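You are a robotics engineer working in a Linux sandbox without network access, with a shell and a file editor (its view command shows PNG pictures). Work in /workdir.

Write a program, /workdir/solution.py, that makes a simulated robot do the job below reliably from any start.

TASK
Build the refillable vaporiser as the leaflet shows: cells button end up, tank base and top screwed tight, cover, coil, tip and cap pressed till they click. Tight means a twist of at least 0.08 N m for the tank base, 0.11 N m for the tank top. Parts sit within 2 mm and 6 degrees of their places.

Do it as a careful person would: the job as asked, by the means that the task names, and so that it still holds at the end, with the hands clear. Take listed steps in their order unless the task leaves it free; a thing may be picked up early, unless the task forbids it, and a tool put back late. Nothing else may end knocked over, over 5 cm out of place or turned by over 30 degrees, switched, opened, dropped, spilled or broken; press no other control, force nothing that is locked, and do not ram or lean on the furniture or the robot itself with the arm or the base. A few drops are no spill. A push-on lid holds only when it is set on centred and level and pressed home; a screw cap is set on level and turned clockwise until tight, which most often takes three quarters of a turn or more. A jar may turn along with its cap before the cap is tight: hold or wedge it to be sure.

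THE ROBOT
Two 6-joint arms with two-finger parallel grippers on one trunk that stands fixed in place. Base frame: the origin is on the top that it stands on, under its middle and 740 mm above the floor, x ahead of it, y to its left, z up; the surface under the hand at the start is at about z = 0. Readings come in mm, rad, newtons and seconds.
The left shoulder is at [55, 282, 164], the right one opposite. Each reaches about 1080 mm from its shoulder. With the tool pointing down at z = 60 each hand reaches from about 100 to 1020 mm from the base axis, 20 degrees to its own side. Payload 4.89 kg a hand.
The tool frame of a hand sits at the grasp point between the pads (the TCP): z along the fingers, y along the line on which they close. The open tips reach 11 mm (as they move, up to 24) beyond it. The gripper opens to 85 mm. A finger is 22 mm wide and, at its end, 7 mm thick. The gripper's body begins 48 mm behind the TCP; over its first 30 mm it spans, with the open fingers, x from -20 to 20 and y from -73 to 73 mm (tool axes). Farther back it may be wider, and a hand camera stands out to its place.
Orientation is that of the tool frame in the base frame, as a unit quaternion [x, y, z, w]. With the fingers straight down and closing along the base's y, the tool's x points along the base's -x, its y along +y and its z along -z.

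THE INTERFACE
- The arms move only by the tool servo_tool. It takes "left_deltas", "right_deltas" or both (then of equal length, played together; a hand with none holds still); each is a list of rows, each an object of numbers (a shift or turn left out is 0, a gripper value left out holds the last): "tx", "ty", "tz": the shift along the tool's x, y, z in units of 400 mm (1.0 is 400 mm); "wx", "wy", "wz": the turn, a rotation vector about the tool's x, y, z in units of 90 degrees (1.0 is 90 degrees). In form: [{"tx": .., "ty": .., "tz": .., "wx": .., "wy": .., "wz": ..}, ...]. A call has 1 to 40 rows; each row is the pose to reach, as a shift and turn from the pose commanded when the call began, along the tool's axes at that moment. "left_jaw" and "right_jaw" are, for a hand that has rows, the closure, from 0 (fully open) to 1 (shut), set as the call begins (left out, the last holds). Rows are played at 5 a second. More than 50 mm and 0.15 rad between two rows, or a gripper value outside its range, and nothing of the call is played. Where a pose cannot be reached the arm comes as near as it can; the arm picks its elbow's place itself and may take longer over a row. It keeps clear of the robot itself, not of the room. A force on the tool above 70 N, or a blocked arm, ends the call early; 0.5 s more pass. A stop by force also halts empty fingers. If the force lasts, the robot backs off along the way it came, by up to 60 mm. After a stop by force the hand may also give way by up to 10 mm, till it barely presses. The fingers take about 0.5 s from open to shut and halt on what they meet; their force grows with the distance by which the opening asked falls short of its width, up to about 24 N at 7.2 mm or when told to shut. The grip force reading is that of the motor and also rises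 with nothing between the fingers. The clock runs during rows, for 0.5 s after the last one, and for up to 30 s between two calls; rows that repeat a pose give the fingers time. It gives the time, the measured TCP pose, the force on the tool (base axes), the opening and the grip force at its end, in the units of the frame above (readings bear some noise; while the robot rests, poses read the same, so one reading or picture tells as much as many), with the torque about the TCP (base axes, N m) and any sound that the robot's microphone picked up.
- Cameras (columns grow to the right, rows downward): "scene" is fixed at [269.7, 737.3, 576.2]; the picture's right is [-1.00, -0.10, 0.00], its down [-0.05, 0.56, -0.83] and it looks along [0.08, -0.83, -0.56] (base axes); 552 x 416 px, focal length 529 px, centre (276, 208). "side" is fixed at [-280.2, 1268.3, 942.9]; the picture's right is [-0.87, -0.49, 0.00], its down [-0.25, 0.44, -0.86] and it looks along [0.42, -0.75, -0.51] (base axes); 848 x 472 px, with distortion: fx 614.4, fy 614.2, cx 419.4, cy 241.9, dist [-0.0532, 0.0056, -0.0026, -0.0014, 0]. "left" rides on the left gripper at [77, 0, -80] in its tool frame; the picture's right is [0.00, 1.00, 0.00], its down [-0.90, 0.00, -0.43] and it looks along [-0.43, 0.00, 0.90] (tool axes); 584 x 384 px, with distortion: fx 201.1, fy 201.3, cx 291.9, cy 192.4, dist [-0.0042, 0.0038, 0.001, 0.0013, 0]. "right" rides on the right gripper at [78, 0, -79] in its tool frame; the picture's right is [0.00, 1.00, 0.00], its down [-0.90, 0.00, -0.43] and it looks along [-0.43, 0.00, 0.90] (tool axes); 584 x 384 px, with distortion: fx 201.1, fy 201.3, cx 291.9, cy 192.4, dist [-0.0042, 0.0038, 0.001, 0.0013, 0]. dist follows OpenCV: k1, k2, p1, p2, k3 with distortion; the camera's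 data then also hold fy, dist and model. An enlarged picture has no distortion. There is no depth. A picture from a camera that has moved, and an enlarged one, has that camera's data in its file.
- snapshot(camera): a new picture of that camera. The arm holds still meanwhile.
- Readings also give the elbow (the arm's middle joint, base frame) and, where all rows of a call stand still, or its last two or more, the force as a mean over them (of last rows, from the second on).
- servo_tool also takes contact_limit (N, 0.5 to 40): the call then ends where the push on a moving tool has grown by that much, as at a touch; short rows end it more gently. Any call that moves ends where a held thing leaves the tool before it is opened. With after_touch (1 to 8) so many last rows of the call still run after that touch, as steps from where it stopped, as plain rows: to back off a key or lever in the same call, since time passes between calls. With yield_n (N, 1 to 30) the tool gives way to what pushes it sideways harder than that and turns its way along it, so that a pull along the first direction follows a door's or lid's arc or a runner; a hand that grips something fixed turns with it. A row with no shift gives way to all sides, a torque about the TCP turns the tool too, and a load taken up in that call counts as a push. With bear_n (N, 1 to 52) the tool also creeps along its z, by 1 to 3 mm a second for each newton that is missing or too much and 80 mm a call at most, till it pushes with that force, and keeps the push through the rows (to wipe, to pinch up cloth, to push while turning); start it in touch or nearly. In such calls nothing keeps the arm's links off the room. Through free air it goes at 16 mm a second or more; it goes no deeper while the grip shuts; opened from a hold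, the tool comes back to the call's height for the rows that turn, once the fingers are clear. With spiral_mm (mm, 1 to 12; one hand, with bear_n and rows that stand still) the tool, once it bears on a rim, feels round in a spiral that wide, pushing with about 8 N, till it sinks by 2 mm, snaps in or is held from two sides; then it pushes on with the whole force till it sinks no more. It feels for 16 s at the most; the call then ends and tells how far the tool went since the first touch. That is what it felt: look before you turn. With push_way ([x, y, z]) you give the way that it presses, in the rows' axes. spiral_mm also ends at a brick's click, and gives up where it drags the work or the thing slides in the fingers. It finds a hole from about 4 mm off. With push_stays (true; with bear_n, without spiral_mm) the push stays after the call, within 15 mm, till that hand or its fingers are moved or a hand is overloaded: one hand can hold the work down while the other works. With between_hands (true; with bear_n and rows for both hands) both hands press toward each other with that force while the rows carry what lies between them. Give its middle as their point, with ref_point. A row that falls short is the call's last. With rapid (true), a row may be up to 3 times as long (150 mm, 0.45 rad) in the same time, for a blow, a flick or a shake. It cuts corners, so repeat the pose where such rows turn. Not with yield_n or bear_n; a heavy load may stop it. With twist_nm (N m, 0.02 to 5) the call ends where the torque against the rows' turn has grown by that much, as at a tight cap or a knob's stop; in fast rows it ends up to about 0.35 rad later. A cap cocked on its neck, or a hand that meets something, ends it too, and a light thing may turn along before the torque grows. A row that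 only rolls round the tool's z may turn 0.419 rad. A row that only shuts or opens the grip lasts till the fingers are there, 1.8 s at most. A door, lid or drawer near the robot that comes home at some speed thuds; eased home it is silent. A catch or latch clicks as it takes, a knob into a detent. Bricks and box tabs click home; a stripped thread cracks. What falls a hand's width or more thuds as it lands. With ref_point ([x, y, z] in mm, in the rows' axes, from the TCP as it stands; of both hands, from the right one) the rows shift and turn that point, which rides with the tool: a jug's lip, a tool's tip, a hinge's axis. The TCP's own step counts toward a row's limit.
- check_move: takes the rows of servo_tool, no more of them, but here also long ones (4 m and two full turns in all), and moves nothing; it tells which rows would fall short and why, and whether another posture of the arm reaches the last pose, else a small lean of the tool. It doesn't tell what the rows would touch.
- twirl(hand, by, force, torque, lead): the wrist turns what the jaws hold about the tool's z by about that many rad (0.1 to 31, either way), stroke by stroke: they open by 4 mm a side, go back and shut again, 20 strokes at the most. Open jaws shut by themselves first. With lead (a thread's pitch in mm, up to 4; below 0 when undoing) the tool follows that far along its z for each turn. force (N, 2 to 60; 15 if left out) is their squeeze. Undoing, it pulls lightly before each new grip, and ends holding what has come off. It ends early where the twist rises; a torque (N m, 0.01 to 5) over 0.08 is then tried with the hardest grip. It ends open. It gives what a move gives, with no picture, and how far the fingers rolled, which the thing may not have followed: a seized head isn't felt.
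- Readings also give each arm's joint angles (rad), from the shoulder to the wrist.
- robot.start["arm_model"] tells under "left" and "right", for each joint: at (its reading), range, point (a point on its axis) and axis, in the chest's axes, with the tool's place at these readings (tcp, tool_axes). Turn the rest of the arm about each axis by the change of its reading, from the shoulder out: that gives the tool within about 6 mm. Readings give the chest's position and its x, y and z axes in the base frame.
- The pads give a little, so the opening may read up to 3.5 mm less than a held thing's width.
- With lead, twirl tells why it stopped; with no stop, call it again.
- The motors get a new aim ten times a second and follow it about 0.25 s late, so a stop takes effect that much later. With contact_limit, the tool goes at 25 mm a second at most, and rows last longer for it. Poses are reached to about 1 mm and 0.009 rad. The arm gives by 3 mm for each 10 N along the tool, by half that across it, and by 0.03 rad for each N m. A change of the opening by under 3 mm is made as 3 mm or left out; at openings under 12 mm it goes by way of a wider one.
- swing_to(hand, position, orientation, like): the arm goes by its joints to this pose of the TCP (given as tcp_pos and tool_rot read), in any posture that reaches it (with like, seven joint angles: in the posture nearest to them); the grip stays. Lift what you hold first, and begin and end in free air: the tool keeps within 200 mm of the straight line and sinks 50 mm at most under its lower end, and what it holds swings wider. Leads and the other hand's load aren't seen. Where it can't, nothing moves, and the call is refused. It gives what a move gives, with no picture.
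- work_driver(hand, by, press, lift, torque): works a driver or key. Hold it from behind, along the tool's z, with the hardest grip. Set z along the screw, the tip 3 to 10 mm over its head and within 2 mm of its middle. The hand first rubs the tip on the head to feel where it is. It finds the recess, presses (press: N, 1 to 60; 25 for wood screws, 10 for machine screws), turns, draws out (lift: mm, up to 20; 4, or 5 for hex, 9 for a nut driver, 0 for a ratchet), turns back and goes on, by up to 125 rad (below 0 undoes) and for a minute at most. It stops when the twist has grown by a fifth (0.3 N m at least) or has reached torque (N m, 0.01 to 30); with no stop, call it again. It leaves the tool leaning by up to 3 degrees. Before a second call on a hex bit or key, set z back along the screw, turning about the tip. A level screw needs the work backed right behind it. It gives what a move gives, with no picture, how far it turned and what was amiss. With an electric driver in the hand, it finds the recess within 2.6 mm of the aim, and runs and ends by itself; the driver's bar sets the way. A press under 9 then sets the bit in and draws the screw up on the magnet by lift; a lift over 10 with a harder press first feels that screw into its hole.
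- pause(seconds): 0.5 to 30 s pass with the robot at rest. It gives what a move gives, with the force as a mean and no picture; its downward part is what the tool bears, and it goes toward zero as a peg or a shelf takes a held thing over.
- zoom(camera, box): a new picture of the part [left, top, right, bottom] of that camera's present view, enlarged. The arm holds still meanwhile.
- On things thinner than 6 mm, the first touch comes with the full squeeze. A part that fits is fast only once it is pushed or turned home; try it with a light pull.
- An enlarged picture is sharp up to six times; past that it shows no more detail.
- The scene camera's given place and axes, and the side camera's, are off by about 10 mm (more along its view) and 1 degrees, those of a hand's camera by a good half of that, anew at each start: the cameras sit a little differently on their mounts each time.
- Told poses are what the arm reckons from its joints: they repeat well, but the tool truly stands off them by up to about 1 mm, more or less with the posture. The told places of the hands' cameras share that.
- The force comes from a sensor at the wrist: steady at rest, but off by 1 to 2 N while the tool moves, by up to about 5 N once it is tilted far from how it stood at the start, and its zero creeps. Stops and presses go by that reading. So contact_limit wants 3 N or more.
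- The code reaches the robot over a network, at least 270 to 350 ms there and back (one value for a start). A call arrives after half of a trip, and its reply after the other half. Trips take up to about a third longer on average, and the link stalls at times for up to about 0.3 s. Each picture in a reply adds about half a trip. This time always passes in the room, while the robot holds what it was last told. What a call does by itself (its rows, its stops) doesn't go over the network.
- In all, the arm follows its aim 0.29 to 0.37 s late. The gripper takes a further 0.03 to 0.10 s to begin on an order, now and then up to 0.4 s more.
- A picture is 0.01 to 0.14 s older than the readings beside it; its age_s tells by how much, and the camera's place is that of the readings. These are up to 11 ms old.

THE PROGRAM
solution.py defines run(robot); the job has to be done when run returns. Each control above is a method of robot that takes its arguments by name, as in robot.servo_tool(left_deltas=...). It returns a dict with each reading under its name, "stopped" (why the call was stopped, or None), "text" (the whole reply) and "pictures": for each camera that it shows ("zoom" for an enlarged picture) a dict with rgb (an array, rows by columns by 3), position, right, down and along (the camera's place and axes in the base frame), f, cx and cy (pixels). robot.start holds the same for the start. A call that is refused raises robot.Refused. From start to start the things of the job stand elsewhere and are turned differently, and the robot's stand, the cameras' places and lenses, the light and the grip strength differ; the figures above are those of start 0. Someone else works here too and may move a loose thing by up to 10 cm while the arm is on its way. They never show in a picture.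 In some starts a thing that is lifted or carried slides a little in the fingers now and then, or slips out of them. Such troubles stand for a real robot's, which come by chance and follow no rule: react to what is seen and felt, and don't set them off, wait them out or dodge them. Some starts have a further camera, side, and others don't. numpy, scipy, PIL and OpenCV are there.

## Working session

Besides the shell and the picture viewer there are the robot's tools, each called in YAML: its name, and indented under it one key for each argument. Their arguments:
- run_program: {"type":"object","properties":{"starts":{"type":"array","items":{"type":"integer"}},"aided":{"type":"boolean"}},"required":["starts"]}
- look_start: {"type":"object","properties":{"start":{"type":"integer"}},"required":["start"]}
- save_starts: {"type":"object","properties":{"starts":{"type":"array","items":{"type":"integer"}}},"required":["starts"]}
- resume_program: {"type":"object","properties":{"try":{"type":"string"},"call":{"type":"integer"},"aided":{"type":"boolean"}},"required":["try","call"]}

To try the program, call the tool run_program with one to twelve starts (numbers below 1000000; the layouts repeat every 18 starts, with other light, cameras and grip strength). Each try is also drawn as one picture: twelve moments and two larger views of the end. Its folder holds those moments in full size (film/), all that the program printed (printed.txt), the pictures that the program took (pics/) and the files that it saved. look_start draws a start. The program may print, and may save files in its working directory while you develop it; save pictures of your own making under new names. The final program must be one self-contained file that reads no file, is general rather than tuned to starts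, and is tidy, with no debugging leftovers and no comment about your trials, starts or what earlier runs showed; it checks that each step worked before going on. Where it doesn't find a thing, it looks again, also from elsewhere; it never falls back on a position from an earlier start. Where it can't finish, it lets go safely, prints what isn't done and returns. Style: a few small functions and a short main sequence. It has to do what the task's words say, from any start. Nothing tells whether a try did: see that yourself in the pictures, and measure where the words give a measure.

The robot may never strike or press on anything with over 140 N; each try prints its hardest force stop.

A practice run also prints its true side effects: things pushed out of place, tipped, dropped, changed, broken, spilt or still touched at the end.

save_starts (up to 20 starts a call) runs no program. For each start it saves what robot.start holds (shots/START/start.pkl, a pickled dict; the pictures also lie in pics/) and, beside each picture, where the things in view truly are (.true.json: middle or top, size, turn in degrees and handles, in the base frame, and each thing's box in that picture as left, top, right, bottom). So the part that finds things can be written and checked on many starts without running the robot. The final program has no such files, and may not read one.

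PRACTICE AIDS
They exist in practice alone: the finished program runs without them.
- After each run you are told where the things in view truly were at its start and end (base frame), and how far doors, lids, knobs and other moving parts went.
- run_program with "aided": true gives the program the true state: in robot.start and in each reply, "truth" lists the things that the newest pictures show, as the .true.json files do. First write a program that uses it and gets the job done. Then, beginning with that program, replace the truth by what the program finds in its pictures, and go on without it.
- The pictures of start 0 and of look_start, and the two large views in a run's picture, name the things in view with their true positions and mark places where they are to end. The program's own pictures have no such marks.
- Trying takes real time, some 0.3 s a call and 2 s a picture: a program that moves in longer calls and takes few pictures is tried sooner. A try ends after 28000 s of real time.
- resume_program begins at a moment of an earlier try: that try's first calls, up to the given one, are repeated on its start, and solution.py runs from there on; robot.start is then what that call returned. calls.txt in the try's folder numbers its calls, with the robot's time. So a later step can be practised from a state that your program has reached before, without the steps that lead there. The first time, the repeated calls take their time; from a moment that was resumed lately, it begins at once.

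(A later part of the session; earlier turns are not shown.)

```bash
cd /workdir; cat src/20_parts.py src/60_planning.py
```

```text
# --------------------------------------------------------------------- parts

class Turned:
    """A solid of revolution. Outside and bore are lists of (radius, height), from below upward."""

    def __init__(self, outside, bore=((0, 0),), at=(0, 0, 0), opaque=True):
        self.outside, self.bore, self.at, self.opaque = vec(*outside), vec(*bore), vec(*at), opaque

    def raised(self, shift):
        return Turned(self.outside, self.bore, self.at + shift, self.opaque)

    def contains(self, points):
        p = points - self.at
        r, z = np.hypot(p[..., 0], p[..., 1]), p[..., 2]
        outer = np.interp(z, self.outside[:, 1], self.outside[:, 0], left=0, right=0)
        return (r < outer) & (r >= np.interp(z, self.bore[:, 1], self.bore[:, 0]))

    def lines(self, eye):
        """Its circles, and its flanks as seen from the eye, as lists of points."""
        found = []
        for r, z in np.vstack([self.outside, self.bore]):
            a = np.linspace(0, 2 * np.pi, int(6 * r) + 1)
            found.append(np.c_[r * np.cos(a), r * np.sin(a), np.full(len(a), z)])
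        eye = eye - self.at
        for (r0, z0), (r1, z1) in zip(self.outside, self.outside[1:]):
            if z1 - z0 > 1.5 and r0 == r1 and r0 < norm(eye[:2]):
                for a in yaw_of(eye) + np.arccos(r0 / norm(eye[:2])) * vec(1, -1):
                    found.append(np.linspace(*(vec(r0 * np.cos(a), r0 * np.sin(a), z) for z in (z0, z1)), int(z1 - z0) + 1))
        return [line + self.at for line in found]

    def skin(self):
        heights = np.union1d(self.outside[:, 1], np.arange(self.outside[0, 1], self.outside[-1, 1], 3))
        rings = np.vstack([self.outside, np.c_[np.interp(heights, self.outside[:, 1], self.outside[:, 0]), heights]])
        return self.at + vec(*[(r * np.cos(a), r * np.sin(a), z) for r, z in rings for a in circle(24)])


class Block:
    """A box between two corners."""
    opaque = True

    def __init__(self, low, high):
        self.low, self.high = vec(*low), vec(*high)

    def raised(self, shift):
        return Block(self.low + shift, self.high + shift)

    def contains(self, points):
        return ((points > self.low) & (points < self.high)).all(-1)

    def lines(self, eye):
        corners = np.unique(vec(*itertools.product(*zip(self.low, self.high))), axis=0)
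        return [np.linspace(a, b, int(norm(a - b) / 1.5) + 2)
                for a, b in itertools.combinations(corners, 2) if (a != b).sum() == 1]

    def skin(self):
        grid = vec(*itertools.product(*(np.linspace(a, b, int((b - a) / 3) + 2) for a, b in zip(self.low, self.high))))
        return grid[~self.contains(grid)]


def ring(inner, outer, height, chamfer):
    return Turned([(outer - chamfer, 0), (outer, chamfer), (outer, height - chamfer), (outer - chamfer, height)],
                  [(inner + chamfer, 0), (inner, chamfer), (inner, height - chamfer), (inner + chamfer, height)])


class Mark:
    """The rim of a hole in a block: a circle, or a slot where it is stretched along x."""
    opaque = False

    def __init__(self, radius, at, stretch=0.0):
        self.radius, self.at, self.stretch = radius, vec(*at), stretch

    def raised(self, shift):
        return Mark(self.radius, self.at + shift, self.stretch)

    def contains(self, points):
        return np.zeros(points.shape[:-1], bool)

    def lines(self, eye):
        a = np.linspace(-np.pi / 2, np.pi / 2, int(3 * self.radius) + 1)
        half = np.c_[self.stretch + self.radius * np.cos(a), self.radius * np.sin(a), 0 * a]
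        half = np.vstack([half, np.linspace(half[-1], -half[0], int(2 * self.stretch) + 1)[1:]])
        return [self.at + half, self.at - half]

    def skin(self):
        return np.zeros((0, 3))


def outline(pieces, eye, screens=()):
    """The edge points of a shape that the eye can see, and their directions."""
    lines = [line for piece in pieces for line in piece.lines(eye) if len(line) > 1]
    points = np.vstack([(line[1:] + line[:-1]) / 2 for line in lines])
    ways = unit(np.vstack([np.diff(line, axis=0) for line in lines]))
    rays = points[:, None] + unit(eye - points)[:, None] * np.geomspace(0.5, 120, 34)[:, None]
    hidden = np.zeros(len(points), bool)
    for piece, into in [(piece, np.eye(4)) for piece in pieces] + list(screens):
        if piece.opaque:
            hidden |= piece.contains(carry(into, rays)).any(1)
    return points[~hidden], ways[~hidden]


@dataclass(eq=False)
class Part:
    """A part of the kit. Its frame lies at the middle of its foot, z up as it is built in."""
    name: str
    pieces: list
    colour: str
    seat: tuple = (0, 0, 0)         # where its foot ends, in the body's frame
    width: float = 0                # between the pads
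    grip: float = 0                 # height of the fingertips over its foot
    squeeze: float = 9              # by how much the jaws are asked to undercut the width
    slack: float = 3                # how far over its seat it may rest once it has entered
    tamp: float = 0                 # the jaws' opening for pressing it down
    clicks: bool = False
    twist: float = 0                # N m to screw it to
    tilts: tuple = (0, 90, 180)     # degrees, at which it can rest on the bench
    post: float = 0                 # height of the post that it is stored on
    flat: float = 0                 # the width to which the jaws squash it where no post keeps it round
    rim: float = 0                  # height over its seat of a rim on which it tends to hang
    patches: tuple = ()             # (colour, block) where it has another colour
    place: np.ndarray = None        # its pose on the bench, once it is found
    measured: bool = False          # whether that pose is from a close look
    upset: bool = False             # whether something may have knocked it
    brought: bool = False           # whether it has been carried to its seat
    laid: bool = False              # whether it lies on its seat
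    mistaken: list = field(default_factory=list)        # places where it seemed to be and wasn't
    landings: list = field(default_factory=list)        # places where it has been set down
    balked: list = field(default_factory=list)          # poses of the tool in which taking it led to nothing
    pushes: list = field(default_factory=list)          # poses of the tool from which it has been pushed

    def __post_init__(self):
        self.skin = np.vstack([piece.skin() for piece in self.pieces])
        self.height = self.skin[:, 2].max()
        self.middle = Z * self.height / 2
        self.size = norm(self.skin - self.middle, axis=1).max()
        self.round = not isinstance(self.pieces[0], Block)
        self.seat = vec(*self.seat)
        self.headings = 24 if self.seat[0] == STACK else 2      # at which the fingers can bring it to its seat
        self.silhouettes = {}

    def absorb(self, part):
        self.pieces = self.pieces + [piece.raised(part.seat) for piece in part.pieces]
        self.__post_init__()

    def contains(self, points):
        return np.any([piece.contains(points) for piece in self.pieces], 0)

    def gripped_at(self):
        return (self.grip + fingertip(self.width)) * Z

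    def girth(self):
        """Points a millimetre apart on its axis, or on that of its first block, where it is widest."""
        first = self.pieces[0]
        if not self.round:
            return (first.low + first.high) * (.5, .5, 0) + np.arange(first.high[2])[:, None] * Z
        widest = first.outside[first.outside[:, 0] == first.outside[:, 0].max(), 1]
        return np.arange(widest.min(), widest.max() + .1)[:, None] * Z

    def untried(self, tool):
        return all(norm((tool - T)[:3, 3]) > 10 or norm((tool - T)[:3, :3]) > .3 for T in self.balked + self.pushes)

    def on_post(self):
        return self.post > 0 and self.place is not None and self.place[2, 3] > self.post / 2 and self.place[2, 2] > .5

    def top(self):
        return carry(self.place, self.skin)[:, 2].max()

    def outposts(self, T):
        """A few points of its skin, at the pose T."""
        return carry(T, thinned(self.skin, 40))

    def resting(self, spot, axes, level=0.0):
        """Its pose with these axes and its middle over the spot."""
        T = pose(vec(*spot[:2], 0) - axes @ self.middle, axes)
        return shifted(T, (level - carry(T, self.skin)[:, 2].min()) * Z)

    def rests(self, spot):
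        """The ways in which it may rest at a spot."""
        ways = [(tilt * Y, 0) for tilt in self.tilts] + [(90 * X, 0)] * (not self.round and 90 in self.tilts)
        if self.post:
            ways += [(0 * Y, self.post)] + [(35 * Y, POST_PLATE)] * self.upset
        return [self.resting(spot, turn(yaw * Z) @ turn(tilt * DEG), level) for tilt, level in ways
                for yaw in circle(1 if self.round and tilt[1] % 180 == 0 else 12 if self.size < 30 else 24)]

    def looks(self, eye, main_colour):
        """For each colour that the eye should see on it, that colour's weight and points; and points just beside it."""
        yaw = yaw_of(eye)
        key = round(angle_between(eye - self.middle, Z), 1), 0 if self.round else round(yaw * 6) / 6, main_colour
        if key not in self.silhouettes:
            self.silhouettes[key] = self.silhouette(turn(key[1] * Z) @ turn(key[0] * Y), main_colour)
        groups, beside = self.silhouettes[key]
        spin = turn((key[1] - yaw) * self.round * Z)
        return [(colour, weight, group @ spin) for colour, weight, group in groups], beside @ spin

    def silhouette(self, axes, main_colour):
        steps = np.linspace(-1.25, 1.25, 41) * self.size
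        plane = steps[:, None, None] * axes[:, 0] + steps[:, None] * axes[:, 1]
        depths = np.linspace(-self.size, self.size, 60)[:, None]
        rays = self.middle + plane[:, :, None] + unit(plane - 260 * axes[:, 2])[:, :, None] * depths
        inside = self.contains(rays)
        hit = inside.any(2)
        points = rays[hit][np.arange(hit.sum()), inside[hit].argmax(1)]
        colours = np.full(len(points), main_colour, object)
        for colour, block in self.patches if main_colour == self.colour else ():
            colours[block.contains(points)] = colour
        groups = [(colour, np.sqrt(count), thinned(points[colours == colour], 40))
                  for colour in sorted(set(colours) - {None}) if (count := (colours == colour).sum()) > 3]
        beside = ndimage.binary_dilation(hit, iterations=3) & ~ndimage.binary_dilation(hit, iterations=2)
        return groups, thinned(self.middle + plane[beside], 40)


def band(colour, low, high):
    return colour, Block((-50, -50, low), (50, 50, high))


BAYS, STACK = (-28.0, -4.5), 25.8      # x of the cells and of the tank in the body's frame
POST_PLATE = 4                         # thickness of the plate that bears the posts


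def make_kit():
    """The body, and the other parts in the leaflet's order."""
    body = [Block((-42, -16, 0), (9, 16, 60)), Block((9.6, -16, 0), (42, 16, 76)),
            Mark(11, (STACK, 0, 76)), Mark(5.1, (STACK, 0, 76))] + [Mark(10.5, (x, 0, 60)) for x in BAYS]
    cell = [Turned([(8.3, 0), (9, .7), (9, 53.5), (9, 59.5), (9, 63.2), (8.3, 64), (7, 64), (4, 64), (4, 65)])]
    cover = [Block((-25.4, -16, 0), (25.4, 16, 14.5)), Block((-24.5, -15.1, 15.4), (24.5, 15.1, 15.4)),
             Mark(11, (0, 0, 0), stretch=11.8)]
    base = [Turned([(2.4, 0), (3.1, .7), (3.1, 4.5), (15, 4.5), (15, 14), (14.5, 14.5), (12.5, 14.5), (12.5, 21.1),
                    (11.4, 21.5), (11.4, 29.6), (10.5, 30.5)], [(0, 19), (6.2, 19), (6.2, 29.4), (7.3, 30.5)])]
    coil = [Turned([(5.2, 0), (6, .8), (6, 3.3), (6, 4.3), (6, 7), (6, 26), (5.1, 27)], [(0, 20), (3.1, 20), (3.1, 27)])]
    tube = [Turned([(14, 0), (14, 26)], [(11.6, 0), (11.6, 26)], opaque=False)]
    top = [Turned([(9, 0), (9, 8.5), (11.4, 8.5), (11.4, 12), (15, 12), (15, 23.4), (14.4, 24)],
                  [(7.2, 0), (6.2, 1), (6.2, 9), (0, 9), (0, 17), (5.2, 17), (5.2, 22.9), (6.3, 24)])]
    tip = [Turned([(4.3, 0), (5, .7), (5, 6), (7.5, 6), (7.5, 21.2), (6.7, 22)], [(2.6, 0), (2.6, 21.1), (3.5, 22)])]
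    cap = [Turned([(10.25, 0), (10.25, 12.6), (8.8, 14)], [(7.8, 0), (7.8, 12), (0, 12)])]
    cells = [Part(name, cell, "green", (x, 0, 6.3), 18, 55, patches=[band("dark", 53.5, 59.5), band(None, 62, 66)])
             for name, x in zip(("first cell", "second cell"), BAYS)]
    return [
        Part("body", body, "dark", tilts=(0,), patches=[("red", Block((-50, -50, -1), (9, 50, 60))), band(None, 76.5, 200)]),
        *cells,
        Part("cover", cover, "dark", (-16.5, 0, 60), 32, 4, slack=4, clicks=True),
        Part("tank base", base, "grey", (STACK, 0, 71.5), 25, 15.5, slack=6, twist=.15, tilts=(0, 21, 90, 103, 180),
             patches=[band("yellow", -1, 4.4)]),
        Part("air ring", [ring(12.8, 15.3, 7, .5)], "yellow", (STACK, 0, 86), 30.6, 1.2, tamp=26.5, tilts=(0, 90), post=14),
        Part("coil", coil, "grey", (STACK, 0, 92), 12, 13, slack=4, clicks=True, patches=[band("yellow", -1, 7)]),
        Part("seal ring", [ring(11.6, 14.4, 3.6, .9)], "orange", (STACK, 0, 93), 28.8, -.5, squeeze=1.5, slack=4,
             tamp=17, tilts=(0,), post=14, flat=15.8, rim=9),
        Part("tube", tube, "glass", (STACK, 0, 96.6), 28, 12, tamp=20, tilts=(0, 90), patches=[band("table", -1, 25)]),
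        Part("tank top", top, "dark", (STACK, 0, 111), 30, 13, slack=7, twist=.17, tilts=(0, 63, 90, 180)),
        Part("drip tip", tip, "grey", (STACK, 0, 129), 15, 9, slack=4, clicks=True),
        Part("dust cap", cap, "yellow", (STACK, 0, 140), 20.5, 3, squeeze=3, slack=6, clicks=True)]


# ------------------------------------------------------------------ planning

PITCHES = vec(-55, -40, -20, 0, 20, 35) * DEG
LEEWAY = 12             # by how much the jaws open wider than a part
ROLLING_OPENING = 58    # of the jaws while they turn back round a screw part
PUSH, NOTCH = 50, 9     # how far a part is pushed that can't be gripped where it lies, and the jaws' opening then
PATIENCE = 240          # seconds after which a search for a plan is given up


@dataclass
class Grasp:
    """A way to take a part."""
    part: Part
    tool: np.ndarray            # the tool's pose where it takes the part
    width: float
    pitch: float = 0            # of the tool, where it sets the part down
    gain: float = 0             # by how much the part stands more upright then
    for_building: bool = False
    tight: bool = False         # whether the fingers may graze something
    hold: np.ndarray = None     # the part's pose in the tool's frame
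    bias: np.ndarray = None     # from the hold as the camera makes it out to the true one
    landing: np.ndarray = None  # the tool's pose where it is planned to set the part down

    def __post_init__(self):
        self.hold = inv(self.tool) @ self.part.place
        self.opening = self.width + LEEWAY
        self.squashed = self.part.flat > 0 and not self.part.on_post()
        if self.squashed:
            self.width = self.part.flat


def raised_over(T, opening, height):
    """The tool's pose, drawn back and raised till the pads clear a height."""
    T = shifted(T, -40 * T[:3, 2] * (1, 1, 0))
    return shifted(T, max(height + 18 - carry(T, pad_spheres(opening)[:, :3])[:, 2].min(), 20) * Z)


def room_to_descend(hand, poses, opening, height, load=None):
    """For each of the tool's poses, the least gap on the way down to it from over a height."""
    ways = [(T, (T + (above := raised_over(T, opening, height))) / 2, above) for T in poses]
    return hand.room([T for way in ways for T in way], opening, load).reshape(-1, 3).min(1)


def handiness(hand, poses, gaps):
    """Rates poses by their room, and a little by how near they are to the arm's posture."""
    moves = [abs(joints_for(T, hand.side, limited=False) - hand.joints).max() for T in poses]
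    return np.minimum(gaps, 18) + 0.1 * gaps - vec(*moves)


def upright_grasp(hand, part, least):
    """The best way to take a part as it is built in, or None."""
    poses = [part.place @ pose(part.gripped_at(), heading(yaw)) for yaw in circle(24 if part.round else 2)]
    poses = [T for T in poses if T[2, 2] < -.9 and abs(T[2, 1]) < .1 and part.untried(T)]
    if poses:
        gaps = room_to_descend(hand, poses, part.width + LEEWAY, part.top())
        if gaps.max() >= least:
            best = poses[np.argmax(handiness(hand, poses, gaps) - 99 * (gaps < least))]
            return Grasp(part, best, part.width, for_building=True)
    return None


def sides(part):
    """The headings and widths at which the jaws can close on a part as it rests."""
    axes, widths = part.place[:3, :3].T, np.ptp(part.skin, axis=0)
    faces = [(yaw_of(axes[k]) + np.pi / 2 + half, widths[k]) for k in range(2 * part.round, 3) for half in circle(2)
             if abs(axes[k, 2]) < .1 and widths[k] < 70]
    flanks = circle(16) if abs(axes[2, 2]) > .99 else yaw_of(axes[2]) + circle(2)
    return faces + [(yaw, widths[0]) for yaw in flanks if part.round]


def firmest_hold(part, width, taken, left):
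    """The pose in the fingers at which the pads cover most of a part's girth, and yet stay off the bench
    where it is taken and where it is left. These two are the tool's axes there."""
    axes, tip = taken.T @ part.place[:3, :3], fingertip(width)
    girth = part.girth() @ axes.T
    places = vec(*itertools.product(range(-30, 31), [0], range(-35, 35))) + tip * Z - axes @ part.middle
    points = places[:, None] + girth
    covered = ramp(np.minimum(10.5 - abs(points[..., 0]), tip - points[..., 2]), 0, 2.5) * (points[..., 2] > tip - 25)
    corners = vec((-8, 0, tip - 4), (8, 0, tip - 4))
    heights = np.min([(corners @ up).min() - 3 - places @ up - (part.skin @ (up @ axes)).min()
                      for up in (taken[2], left[2])], 0)
    lever = norm(places + axes @ part.middle - (tip - 6) * Z, axis=1)
    best = np.argmax(np.minimum(covered.sum(1), 14) + 0.5 * np.minimum(heights, 3) - 0.1 * lever - 99 * (heights < .8))
    hold = pose(places[best], axes)
    free = gap_between(hand_spheres(width)[:4], np.c_[part.outposts(hold), np.zeros(40)]) > 0
    return hold if free and heights[best] >= .8 and covered[best].sum() > .3 * min(len(girth), 12) else None


def shifting_grasps(hand, part, least, skew=0.0):
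    """Ways to take a part and set it down as upright as can be, best first. Jaws that come askew turn it as they shut."""
    options = []
    for (yaw, width), pitch in itertools.product(sides(part), PITCHES):
        ahead, aside, up = turn(-yaw * Z) @ part.place[:3, 2]
        lean = np.arctan2(ahead, up) if abs(aside) < .5 else 2.0
        righted = [lean - np.clip(lean, -np.pi / 2, np.pi / 2)] if abs(lean) < 2.5 else [np.pi / 2, -np.pi / 2]
        for goal in {lean} if abs(aside) > .5 or skew else {lean, *righted}:
            last = pitch + (lean - goal + np.pi) % (2 * np.pi) - np.pi
            if PITCHES[0] - .02 < last < PITCHES[-1] + .02:
                options.append((yaw, width, pitch, last, abs(lean) - abs(goal)))
    found = []
    for yaw, width, pitch, last, gain in options:
        if (hold := firmest_hold(part, width, heading(yaw, pitch), heading(yaw, last))) is not None:
            T = turned(part.place @ inv(hold), skew * Z, carry(part.place, part.middle))
            if (gap := room_to_descend(hand, [T], width + LEEWAY, part.top())[0]) >= least and part.untried(T):
                found.append((min(gap, 12) + 30 * gain - 6 * max(abs(pitch), abs(last)), Grasp(part, T, width, last, gain)))
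    return [grasp for _, grasp in sorted(found, key=lambda pair: -pair[0])]


def free_spots(bench, part):
    """Places in the middle of the bench with room round them, best first."""
    spots, body = grid(20), bench.parts[0]
    room = np.minimum(bench.tree.query(spots + 5 * Z)[0], distance_to([body], spots) - 40 * (part is not body))
    handy = (bench.holds(spots + 90 * X) & (spots[..., 0] > 130) & (abs(spots[..., 1] - 20) < 290)
             & (norm(spots, axis=2) > 190) & (norm(spots - SHOULDER * (1, -1, 0), axis=2) > 320))
    merit = np.minimum(room, 75 + part.size) - 0.08 * norm(spots - (300, 60, 0), axis=2)
    merit -= 25 * sum(norm(spots - (*spot[:2], 0), axis=2) < 30 for spot in part.landings)
    roomy, best = handy & (room > part.size + 10), []
    for spot in spots[roomy][np.argsort(-merit[roomy])]:
        if all(norm(spot - other) > 35 for other in best):
            best.append(spot)
    return best[:40]


def leads_on(hand, part, place, least):
    """Whether the work could go on with the part at this place."""
    if part is hand.bench.parts[0]:
        return workable(hand, place, least)
    moved = copy.copy(part)
    moved.place = place
    if place[2, 2] > .9:
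        return upright_grasp(hand, moved, least) is not None
    righting = [grasp for grasp in shifting_grasps(hand, moved, least) if grasp.gain > .3]
    return any(plan_landing(hand, grasp) for grasp in righting[:1])


def landings(hand, grasp):
    """Poses of the tool in which to set a part down on a free spot, best first."""
    part, hold = grasp.part, grasp.hold
    for least, spot in itertools.product((10, 4), free_spots(hand.bench, part)):
        poses = [part.resting(spot, heading(yaw, grasp.pitch) @ hold[:3, :3]) @ inv(hold) for yaw in circle(16)]
        gaps = room_to_descend(hand, poses, grasp.opening, 2 * part.size, part.outposts(hold))
        for k in np.argsort(-handiness(hand, poses, gaps)):
            if time.process_time() > hand.planning_since + PATIENCE:
                return
            if gaps[k] >= least and leads_on(hand, part, poses[k] @ hold, least):
                yield poses[k]


def plan_landing(hand, grasp):
    """Notes where a part could be set down from this grasp. Returns whether there is such a place."""
    grasp.landing = next(landings(hand, grasp), None)
    return grasp.landing is not None


def choose_grasp(hand, part, checked=True):
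    """The way to take a part: for building it in if there is room, else for shifting it first; or None."""
    def within_reach(grasp):
        hand.bench.rebuild()
        verdict = not checked or hand.may_go(raised_over(grasp.tool, grasp.opening, part.top()), grasp.tool, grasp.opening)
        hand.bench.rebuild([part])
        return verdict
    if part.on_post() and part.place[2, 2] < .95:
        return None
    hand.bench.rebuild([part])
    hand.planning_since = time.process_time()
    for least, skew in ((4, 0), (1, 0), (-3, 0), (-3, .28), (-3, -.28)):
        grasp = part is not hand.bench.parts[0] and upright_grasp(hand, part, least - 4 * (part.flat > 0))
        for grasp in [grasp] * bool(grasp) + shifting_grasps(hand, part, least, skew)[:12]:
            if within_reach(grasp) and (grasp.for_building or plan_landing(hand, grasp)):
                grasp.tight = least < 0
                return grasp
    return None


def behind(part, axes, ahead):
    """The tool's pose with these axes just behind a part, and just over the bench or the post that it lies on."""
    pads, skin = pad_spheres(NOTCH)[:, :3] @ axes.T, carry(part.place, part.skin)
    height = 6 + (part.post + 3 if part.on_post() else min(skin[:, 2].max() / 4, POST_PLATE)) - pads[:, 2].min()
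    middle = carry(part.place, part.middle) * (1, 1, 0)
    back = ((skin - middle) @ ahead).min() - (pads[pads[:, 2] + height < part.top() + 6] @ ahead).max() - 7
    return pose(middle + back * ahead + height * Z, axes)


def choose_push(hand, part):
    """The tool's pose from which to push a part into the open, and the shift that does it; or None.
    Other loose parts may be pushed along."""
    bench, skin, axis = hand.bench, carry(part.place, thinned(part.skin, 150)), part.place[:3, 2]
    rolls, options = part.round and abs(axis[2]) < .95, []
    bench.rebuild([part])
    for way in circle(1 if part.on_post() else 24):
        ahead = turn((yaw_of(axis) + way) * Z) @ X
        room = [bench.gap(np.c_[skin + k * PUSH * ahead, np.zeros(len(skin))]) for k in np.linspace(0, 1, 11)]
        merit = min(room[-1], 25) + 3 * min(min(room[1:]) - min(room[0], 4), 0) + 8 * rolls * abs(np.cos(way))
        for yaw, pitch in itertools.product(circle(4), (0, -.35, .35, -.7)) if bench.holds(skin[0] + 2 * PUSH * ahead) else ():
            start = behind(part, heading(yaw_of(ahead) + yaw, pitch), ahead)
            options.append((merit - 10 * abs(pitch) - 4 * abs(np.sin(yaw)), start, PUSH * ahead))
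    for _, start, shift in sorted(options, key=lambda option: -option[0]):
        bench.rebuild()
        if part.untried(start) and room_to_descend(hand, [start], NOTCH, part.top())[0] > .5:
            bench.rebuild([other for other in bench.parts[1:] if other is part or not other.on_post()])
            sweep = [shifted(start, k * shift) for k in np.linspace(0, 1, 6)]
            if room_to_descend(hand, sweep, NOTCH, part.top()).min() > -1:
                bench.rebuild()
                if hand.may_go(raised_over(start, NOTCH, part.top()), start, NOTCH):
                    return start, shift
    return None


def seat_poses(body_place, part, yaws):
    return [body_place @ pose(part.seat + part.gripped_at(), heading(yaw)) for yaw in yaws]


def overlooking(hand, seat):
    """From the tool's pose at a seat, the one in which the camera looks down on that seat."""
    return hand.viewpoint(seat[:3, 3] - 20 * Z, seat[:3, :3], LOOKING_DISTANCE)


def seat_room(hand, poses):
    """For poses of the tool at a seat, the least gap there and where it overlooks that seat."""
    return np.minimum(hand.room(poses, LOOKING_OPENING), hand.room([overlooking(hand, T) for T in poses], LOOKING_OPENING))


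def free_roll(hand, T):
    """The range of turns about its own z, from this pose, through which the tool is free."""
    turns = np.arange(-60, 61) * 0.1
    joints = joints_for(T, hand.side, limited=False) - hand.side * turns[:, None] * np.eye(6)[5]
    gaps = hand.gaps(joints, ROLLING_OPENING, touching=True)
    needed = np.where(turns > 0, 6, np.clip(gaps[60] - 1, 2, 6))        # the way back may be as narrow as it is here
    blocked = turns[(abs(joints[:, 5]) > JOINT_HIGH[5] - .1) | (gaps < needed)]
    return blocked[blocked < 0].max(initial=-6) + .1, blocked[blocked > 0].min(initial=6) - .1


def workable(hand, body_place, least):
    """Whether the hand can build all the remaining parts into a body that stands there."""
    for part in hand.bench.parts[1:]:
        poses = seat_poses(body_place, part, circle(part.headings))
        free = [T for T, gap in zip(poses, seat_room(hand, poses)) if gap >= least]
        if not any(not part.twist or np.ptp(free_roll(hand, T)) > 1.3 + least / 8 for T in free):
            return False
    return True


def seat_pose(hand, body, part):
    """The tool's best pose for bringing a part to its seat; for a screw, at the start of a long free turn."""
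    hand.bench.rebuild([body, part])
    poses = seat_poses(body.place, part, circle(part.headings))
    gaps = seat_room(hand, poses)
    merit = handiness(hand, poses, gaps)
    for k in np.flatnonzero((gaps > 6) & (part.twist > 0)):
        merit[k] += 8 * min(free_roll(hand, poses[k])[1], 4)
    return poses[merit.argmax()]


def lookouts(hand, point, wanted_yaw):
    """Two poses from which to measure what lies at a point: as straight from above as there is room for, and from aslant."""
    ways = vec(*itertools.product(wanted_yaw + circle(24), vec(0, -25, 20, -45, 35) * DEG, (0, .25, .5)))
    poses = [hand.viewpoint(point, heading(yaw, pitch), LOOKING_DISTANCE, slant) for yaw, pitch, slant in ways]
    rays = unit(vec(*[(T @ hand.mount)[:3, 3] for T in poses]) - point)
    sightlines = np.dstack([point + rays[:, None] * np.linspace(45, 180, 8)[:, None], np.full((len(rays), 8), 8.0)])
    unseen = np.minimum(hand.bench.gap(sightlines), gap_between(sightlines, np.vstack([STAND, hand.other.spheres()]))) < 0
    gaps = hand.room(poses, LOOKING_OPENING)
    merit = np.minimum(gaps, 14) - 999 * (gaps < 4) - 60 * unseen - 10 * abs(ways[:, 1])
    first = np.argmax(merit - 60 * np.arccos(rays[:, 2]) + 4 * np.cos(ways[:, 0] - wanted_yaw))
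    apart = np.arccos(np.clip(rays @ rays[first], -1, 1))
    second = np.argmax(merit - 60 * abs(apart - .5) - 20 * np.arccos(rays[:, 2]) + 6 * np.cos(ways[:, 0] - ways[first, 0]))
    if gaps[first] < 4:
        raise Setback(f"the {hand.name} hand finds no place to look from")
    return poses[first], poses[second]
```

```bash
cd /workdir; cat src/70_looking.py src/80_skills.py
```

```text
# ------------------------------------------------------------- looking about

STATIONS = [(330, 370, -60, -10), (400, 240, -90, 0), (260, 150, -90, -20), (200, -10, 0, -20), (350, -210, 50, -20),
            (400, -220, -175, 0), (310, -70, -175, -20)]        # x, y, yaw and pitch of the tool over the bench
SEARCH_ORDER = ("body", "first cell", "second cell", "seal ring", "air ring", "dust cap", "coil", "drip tip", "cover",
                "tank top", "tank base", "tube")                # the most striking first


def survey(hand):
    """Pictures of the whole bench, each time from a little elsewhere."""
    chance, views = np.random.default_rng(hand.bench.surveys), []
    scatter = chance.uniform(-1, 1, (len(STATIONS), 4)) * (35, 35, 25, 0)
    for x, y, yaw, pitch in STATIONS + scatter * (hand.bench.surveys > 0):
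        try:
            hand.travel(pose((x, y, 250), heading(yaw * DEG, pitch * DEG)), 85)
        except Setback:
            continue
        views += [hand.zoom(vec(*corner), .5) for corner in itertools.product((0, .5), repeat=2)]
    hand.bench.surveys += 1
    if len(views) < 12:
        hand.bench.clutter = np.zeros((0, 3))       # a chart that bars the way everywhere can't be right
        raise Setback("too little of the bench can be seen")
    return views


def tune_camera(hand, views, ring):
    """Calibrates the hand's camera on a ring, which it looks at from all round."""
    hand.bench.tint = table_tint(views)
    chart_room(hand.bench, views)
    spots = likely_spots(hand.bench, views, ring, ring.colour)[:4]
    if not len(spots):
        raise Setback(f"the {ring.name} is not to be seen")
    spot = max(spots, key=lambda spot: sum(identify([view], ring, [spot], 20)[0][1] for view in views))
    spot, chosen, close = carry(calibrate(hand, views, ring, spot)[0], ring.middle), [], []
    for pitch, slant, distance in ((0, 0, LOOKING_DISTANCE), (0, .5, LOOKING_DISTANCE), (0, 0, 320), (.35, .45, 230)):
        poses = [hand.viewpoint(spot, heading(yaw, pitch), distance, slant) for yaw in circle(18)]
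        free = [T for T, gap in zip(poses, hand.room(poses, 85)) if gap > 15]
        chosen += free[len(chosen) // 3::len(free) // 3 + 1][:3]
    for T in sorted(chosen, key=lambda T: joints_for(T, hand.side)[5]):
        hand.travel(T)
        close.append(hand.picture(spot[None], 50))
    if calibrate(hand, views + close, ring, spot)[1] < 7:
        raise Setback("the pictures don't agree on how the camera sits")
    hand.tuned = True
    return close


def locate(bench, views, part):
    """The pose, clear of the other parts, at which the views show a part best, or None."""
    signs = {"body": {"red": 3, "dark": 3}, "tube": {"glass": 10, "sheen": 6}}.get(part.name, {part.colour: 24})
    spots = np.vstack([likely_spots(bench, views, part, colour)[:count] for colour, count in signs.items()])
    for T, rating in identify(views, part, spots, 8 + part.size / 2):
        if rating > .06 and distance_to(bench.parts, carry(T, part.middle)) > 4:
            return T
    return None


def find_parts(hand):
    """Looks the whole bench over for the body and the loose parts, and charts everything else."""
    bench = hand.bench
    loose = sorted((part for part in bench.parts if not part.laid), key=lambda part: SEARCH_ORDER.index(part.name))
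    bench.level = max(80, bench.parts[0].height + 10)
    views = survey(hand)
    for part in loose:
        part.upset = hand.tuned
    close = [] if hand.tuned else tune_camera(hand, views, next(part for part in loose if part.colour == "orange"))
    chart_room(bench, views)
    for part in bench.parts:
        part.place = None
    for part in loose:
        part.place = locate(bench, views, part)
        for view in views if part is bench.parts[0] and part.place is not None else ():
            view.screen(np.insert(carry(part.place, thinned(part.skin, 700)), 3, 1, axis=1))
    chart_clutter(bench, views + close)
    bench.level, bench.in_doubt, bench.parts[0].measured = 0, False, False


def measure(views, part, point):
    """The pose of a part that close views show near a point, or None. Its edges count far more than its colours."""
    found = [(0, None)]
    for T, rating in identify(views, part, [point], 13)[:8]:
        if rating > .05:
            free_turn = .1 * (not part.round or T[2, 2] ** 2 < .99)
            fitted, borne = fit(views, part, T, vec(3, 3, 1.5, 0, 0, free_turn))
            if borne ** 2 * rating > .015:
                found.append((borne ** 20 * rating, shifted(fitted, (T - fitted)[2, 3] * Z)))
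    return max(found, key=lambda pair: pair[0])[1]


def inspect(hand, part, yaw):
    """Measures from close by where a part is and how it rests."""
    hand.bench.rebuild([part])
    point, views = carry(part.place, part.middle), []
    for T in lookouts(hand, carry(part.place, part.middle * (1 + (part.height > 70))), yaw):
        hand.travel(T, LOOKING_OPENING)
        views.append(hand.picture(point[None], part.size + 14))
    part.place = measure(views, part, point)
    if part.place is None:
        part.mistaken.append(point)
        raise Setback(f"the {part.name} is not where it was seen")
    part.brought = False


def still_there(hand, part):
    """Whether a new picture shows a part where it was measured: by its edges alone, or by a search round about."""
    view = hand.picture(part.outposts(part.place), 12)
    is_body = part is hand.bench.parts[0]
    T, borne = fit([view], part, part.place, vec(2, 2, 0, 0, 0, 0), view.camera)
    if borne < .42:
        T, rating = search([view], part, part.place, 8, by_colour=not is_body, axes=view.camera[:3, :2].T)
        if rating < (.35 if is_body else .05):
            return False
    return norm((T - part.place)[:3, 3]) < 3


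def seen_off(hand, part, T):
    """How far from a pose a new picture shows a part's colours; endless where it doesn't show them."""
    view = hand.picture(part.outposts(T), 12)
    found, rating = search([view], part, T, 8, axes=view.camera[:3, :2].T)
    return norm((found - T)[:3, 3]) if rating > .1 else np.inf


def drift(hand, part, T):
    """By how much a new picture shows a standing part aside from a pose, or under it, where it clearly does."""
    view = hand.picture(part.outposts(T), 18)
    guesses = [T] + [search([view], part, shifted(T, z * Z), 13, by_colour=False)[0] for z in (-4, -2, 0)]
    found, borne = max((fit([view], part, guess, vec(1, 1, 1.5, 0, 0, 0), lowest=4) for guess in guesses),
                       key=lambda pair: pair[1])
    shift = (found - T)[:3, 3] * (borne > .55)
    return vec(*shift[:2] * (norm(shift[:2]) > 2.5), min(shift[2] + 1, 0))


def sight_seat(hand, body, part):
    """Measures the body's top from over a part's seat. Returns the tool's pose at that seat."""
    seat = seat_pose(hand, body, part)
    hand.travel(overlooking(hand, seat), None if hand.grasp else LOOKING_OPENING)
    view = hand.picture(carry(body.place, vec((-30, 0, 70), (STACK, 0, body.height))), 25)
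    T = search([view], body, body.place, 5, .06, by_colour=False)[0]
    T, borne = fit([view], body, T, vec(3, 3, 0, 0, 0, .05), lowest=55)
    T, top_borne = fit([view], body, T, vec(2, 2, 0, 0, 0, .002), lowest=body.height - 22)
    if max(borne, top_borne) < .42:
        body.place = None
        raise Setback("the body is not where it was")
    seat, body.place = T @ inv(body.place) @ seat, T
    return seat


def sight_hold(hand, part, hold):
    """How a part near the given pose in the tool's frame seems to sit there. It can only have sunk and swung."""
    T, hinge, pivot = hand.tool @ hold, hand.tool[:3, 1], carry(inv(hold), (fingertip(hand.opening) - 6) * Z)
    view = hand.picture(part.outposts(T), 10)
    poses = np.array([shifted(turned(T, swing * hinge, carry(T, pivot)), -drop * Z)
                      for drop in np.arange(-2, 10, .5) for swing in np.linspace(-.15, .15, 9)])
    sunk = poses[Sight(view, part, T).rate_edges(poses, 1).argmax()]
    frame = pose(axes=turn((yaw_of(hinge) - np.pi / 2) * Z))
    near, far = (fit([view], part, guess, vec(.1, 1, 1.5, 0, .02, 0), frame, pivot=pivot) for guess in (T, sunk))
    return inv(hand.tool) @ (far[0] if far[1] > 1.25 * near[1] else near[0])


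# ------------------------------------------------------------------ handling

def holding(hand, width):
    return hand.grip_force > .45 and width - 7 < hand.opening < width + 2.5


def take(hand, grasp):
    part = grasp.part
    above = raised_over(grasp.tool, grasp.opening, part.top())
    hand.travel(above, grasp.opening)
    in_place = still_there(hand, part)
    if in_place:
        hand.line(grasp.tool, 6, contact_limit=5)
        in_place = still_there(hand, part)
    hold, part.place = inv(hand.tool) @ part.place, None
    if not in_place:
        raise Setback(f"the {part.name} has moved")
    if norm((hold - grasp.hold)[:3, 3]) > (3 if grasp.for_building else 4.5):
        part.balked.append(grasp.tool)
        raise Setback(f"the fingers met something on their way to the {part.name}")
    seeming = sight_hold(hand, part, hold)
    hand.jaws(grasp.width - part.squeeze)
    if not holding(hand, grasp.width):
        hand.jaws(grasp.opening)
        part.balked.append(grasp.tool)
        raise Setback(f"the fingers missed the {part.name}")
    grasp.bias = inv(seeming) @ hold
    grasp.hold = shifted(hold, (grasp.hold - hold)[1, 3] * Y)
    hand.grasp = grasp
    if part.post:
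        hand.rise(10)
    hand.line(above, 10)
    if not holding(hand, grasp.width):
        raise Setback(f"the {part.name} has slipped out")


def check_hold(hand):
    """Takes up how the held part has slid in the fingers, and returns by how much."""
    grasp = hand.grasp
    if not holding(hand, grasp.width):
        raise Setback(f"the {grasp.part.name} has slipped out")
    if grasp.squashed:
        return 0
    hold = sight_hold(hand, grasp.part, grasp.hold @ inv(grasp.bias)) @ grasp.bias
    hold = shifted(hold, (grasp.hold - hold)[1, 3] * Y)
    slide = norm(grasp.part.outposts(hold) - grasp.part.outposts(grasp.hold), axis=1).max()
    if slide > 1.2:
        grasp.hold = hold
    return slide


def let_go(hand):
    hand.jaws(hand.grasp.opening)
    hand.grasp = None


def put_down(hand):
    """Sets the held part on a free spot of the bench, or else back where it was."""
    grasp, part = hand.grasp, hand.grasp.part
    hand.bench.rebuild()
    hand.planning_since = time.process_time()
    for goal in itertools.chain(itertools.islice(landings(hand, grasp), 0, 9, 2), [grasp.landing]):
        if goal is not None and hand.route(joints_for(shifted(goal, 30 * Z), hand.side), hand.opening) is not None:
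            break
    else:
        goal = grasp.tool
        part.balked.append(goal)
    hand.travel(shifted(goal, 30 * Z))
    check_hold(hand)
    goal = shifted(goal, -part.outposts(goal @ grasp.hold)[:, 2].min() * Z)
    if not hand.line(shifted(goal, 7 * Z), 4, contact_limit=4)["stopped"]:
        hand.line(shifted(goal, -6 * Z), 1, contact_limit=3)
    T = hand.tool @ grasp.hold
    part.place = part.resting(carry(T, part.middle), T[:3, :3])
    part.landings.append(T[:3, 3])
    let_go(hand)
    hand.line(raised_over(hand.tool, grasp.opening, part.top()), 10)


def push(hand, part, start, shift):
    """Feels for the ground behind a part, and pushes the part along with the fingertips."""
    hand.travel(raised_over(start, NOTCH, part.top()), NOTCH)
    part.pushes.append(start)
    hand.line(shifted(start, 4 * Z), 6, contact_limit=4)
    hand.line(shifted(start, -8 * Z), 1.5, contact_limit=3)
    hand.rise(1.5)
    hand.line(shifted(hand.aim, shift), 4, contact_limit=8)
    hand.line(shifted(hand.aim, -shift / 10))
    hand.line(raised_over(hand.tool, NOTCH, part.top()), 10)
    part.place, part.balked = None, []


def slip_in(hand, part, goal, offsets):
    """Lowers the held part toward its seat, at one offset after the other till it enters."""
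    def excess():
        return hand.tool[2, 3] - goal[2, 3]
    for offset in offsets:
        aside = goal @ pose((*offset, 0))
        hand.line(shifted(aside, excess() * Z))
        if not hand.line(shifted(aside, -3.5 * Z), 2.5, contact_limit=4)["stopped"]:
            return False
        if excess() > 2:
            hand.servo([hand.aim] * 8, bear_n=6)
            hand.relax()
        if not holding(hand, part.width):
            return False
        if excess() < part.slack:
            return True
        hand.rise(3)
    return False


def lay(hand, body, part, seat):
    """Brings the held part onto its seat."""
    ring = [(np.cos(a), np.sin(a)) for a in circle(6)]
    headroom, part.brought = (body.height - part.seat[2] + 14) * Z, True
    for offsets in (vec((0, 0), *ring) * 1.1, vec((0, 0), *ring)[:, ::-1] * 2):
        hand.travel(shifted(seat, headroom))
        if not still_there(hand, body):
            body.measured = False
            raise Setback("the body has moved")
        if check_hold(hand) > 4:
            raise Setback(f"the {part.name} has slid in the fingers")
        hold = hand.grasp.hold
        axes = seat[:3, :3] @ turn(np.cross(Z, hold[:3, 2]))
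        goal, hand.clicked = pose(carry(body.place, part.seat) - axes @ hold[:3, 3], axes), False
        if hand.grasp.squashed:         # it gets round again, and drops, once it is let go
            hand.line(shifted(goal, headroom - 13 * Z), 4)
            let_go(hand)
        elif part.rim:                  # it would tip in the fingers at the rim, so it is let go there
            hand.line(shifted(goal, part.rim * Z), 3)
        if part.rim or slip_in(hand, part, goal, offsets):
            part.laid = True
            return
        hand.line(shifted(seat, headroom), 10)
        seat = sight_seat(hand, body, part)
    raise Setback(f"the {part.name} doesn't go onto its seat")


def crosswise(hand, body, part):
    """The tool's axes as they are and, for a ring, turned by as much of a right angle as there is room for."""
    hand.bench.rebuild([body, part])
    angle = np.clip(max(free_roll(hand, hand.tool), key=abs), -np.pi / 2, np.pi / 2)
    return [hand.aim[:3, :3] @ turn(by * Z) for by in (0, angle)[:1 + (part.tamp > 0)]]


def centre(hand, body, part, seat):
    """Nudges a ring that hangs over its seat to the middle, from four sides."""
    for axes in crosswise(hand, body, part):
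        hand.line(pose(seat[:3, 3] + 3 * Z, axes), 4, contact_limit=4)
        hand.jaws(part.width + .7)
        hand.jaws(part.width + 1.5 * LEEWAY)


def press(hand, part, home):
    """Presses down with the fingertips, till the part clicks if it is one that does. Returns whether it is home."""
    above = shifted(home, (part.slack + 8) * Z)
    hand.line(above, 15)
    touched = hand.line(shifted(home, -4 * Z), 2, contact_limit=4)["stopped"]
    part.laid = part.brought = bool(touched and hand.tool[2, 3] > home[2, 3] - 2.2)
    for force in ((12, 20, 30, 40, 50) if part.clicks else (10, 20) if part.rim else (9,)) * part.laid:
        hand.servo([hand.aim] * 8, bear_n=force)
        if hand.clicked:
            break
    hand.relax()
    is_home = part.laid and hand.tool[2, 3] - home[2, 3] < 2 and (hand.clicked or not part.clicks)
    hand.line(above, 15)
    return is_home


def tamp(hand, body, part):
    """Presses a part home. One that may hang aslant on a rim is pressed over that from two sides, and looked at."""
    home = carry(body.place, part.seat + ((part.rim or part.height) + fingertip(part.tamp)) * Z)
    hand.line(pose(home + (part.slack + 8) * Z, hand.aim[:3, :3]), 15)
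    hand.jaws(part.tamp)
    needed, results = 1 + (part.rim > 0), []
    for aside, axes in itertools.product((0, 1.2, -1.2), crosswise(hand, body, part)):
        results.append(press(hand, part, pose(home + aside * axes[:, 1], axes)))
        if (is_home := sum(results[-needed:]) == needed) or not part.laid:
            break
    hand.rise(25)
    if is_home and part.rim:
        miss = seen_off(hand, part, body.place @ pose(part.seat))
        is_home, part.laid = miss < 4.5, miss < np.inf
    if not is_home:
        raise Setback(f"the {part.name} is not {'home' if part.laid else 'on its seat'}")


def grip_again(hand, part):
    hand.jaws(part.width - part.squeeze)
    if not holding(hand, part.width):
        hand.jaws(part.width + LEEWAY)
        part.laid = part.brought = False
        raise Setback(f"the {part.name} is not on its seat")


def ease_off(hand, part):
    """Opens the jaws round a screw part, and brings them where they grip it best: both may shift as the hold ends."""
    hand.relax()
    goal = hand.tool
    if hand.grasp is not None:
        goal = goal @ hand.grasp.hold @ pose(part.gripped_at(), hand.grasp.hold[:3, :3].T)
    hand.jaws(ROLLING_OPENING)
    hand.grasp = None
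    goal = shifted(goal, drift(hand, part, pose(goal[:3, 3] - part.gripped_at())))
    goal = shifted(goal, max((part.seat + part.gripped_at())[2] - goal[2, 3], 0) * Z)
    for _ in range(3):
        hand.line(goal)
        if abs(hand.tool - goal)[2, 3] < .8:
            break


def tighten(hand, part):
    """Turns on in small steps, bearing down so that the body stays. Returns whether the twist was reached."""
    hand.pause()
    idle = hand.torque[2]
    grip_again(hand, part)
    for step in range(12):
        hand.roll(.07, .1, bear_n=13 + step)
        if tight := hand.torque[2] - idle > part.twist:
            break
    ease_off(hand, part)
    return tight


def screw(hand, body, part):
    """Screws a part down, stroke by stroke, and tightens it."""
    hand.bench.rebuild([body, part])
    for _ in range(24):
        back, ahead = free_roll(hand, hand.tool)
        if hand.grasp is None:
            hand.roll(back, .4)
            ahead -= back
            grip_again(hand, part)
        firm = hand.roll(ahead, .2 if hand.grasp is None else .14, bear_n=9, twist_nm=.07)["stopped"]
        ease_off(hand, part)
        if firm:
            back, ahead = free_roll(hand, hand.tool)
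            hand.roll(min(max(ahead - 1, back), 0), .4)
            if tighten(hand, part):
                body.place = shifted(body.place, (hand.tool[:3, 3] - carry(body.place, part.seat)) * (1, 1, 0))
                return
    raise Setback(f"the {part.name} doesn't get tight")


def fasten(hand, body, part):
    """Makes a part fast that lies on its seat, and counts it to the body from then on."""
    if hand.grasp is None:
        seat = sight_seat(hand, body, part)
        opening = part.width + 1.5 * LEEWAY
        hand.travel(raised_over(seat, opening, part.seat[2] + part.height + part.slack), opening)
        if part.twist:
            hand.line(shifted(seat, 3 * Z), 4, contact_limit=4)
        elif part.tamp:
            centre(hand, body, part, seat)
    elif not part.twist:
        let_go(hand)
    if part.twist:
        body.measured = False
        screw(hand, body, part)
    tamp(hand, body, part)
    body.absorb(part)
    hand.bench.parts.remove(part)
```

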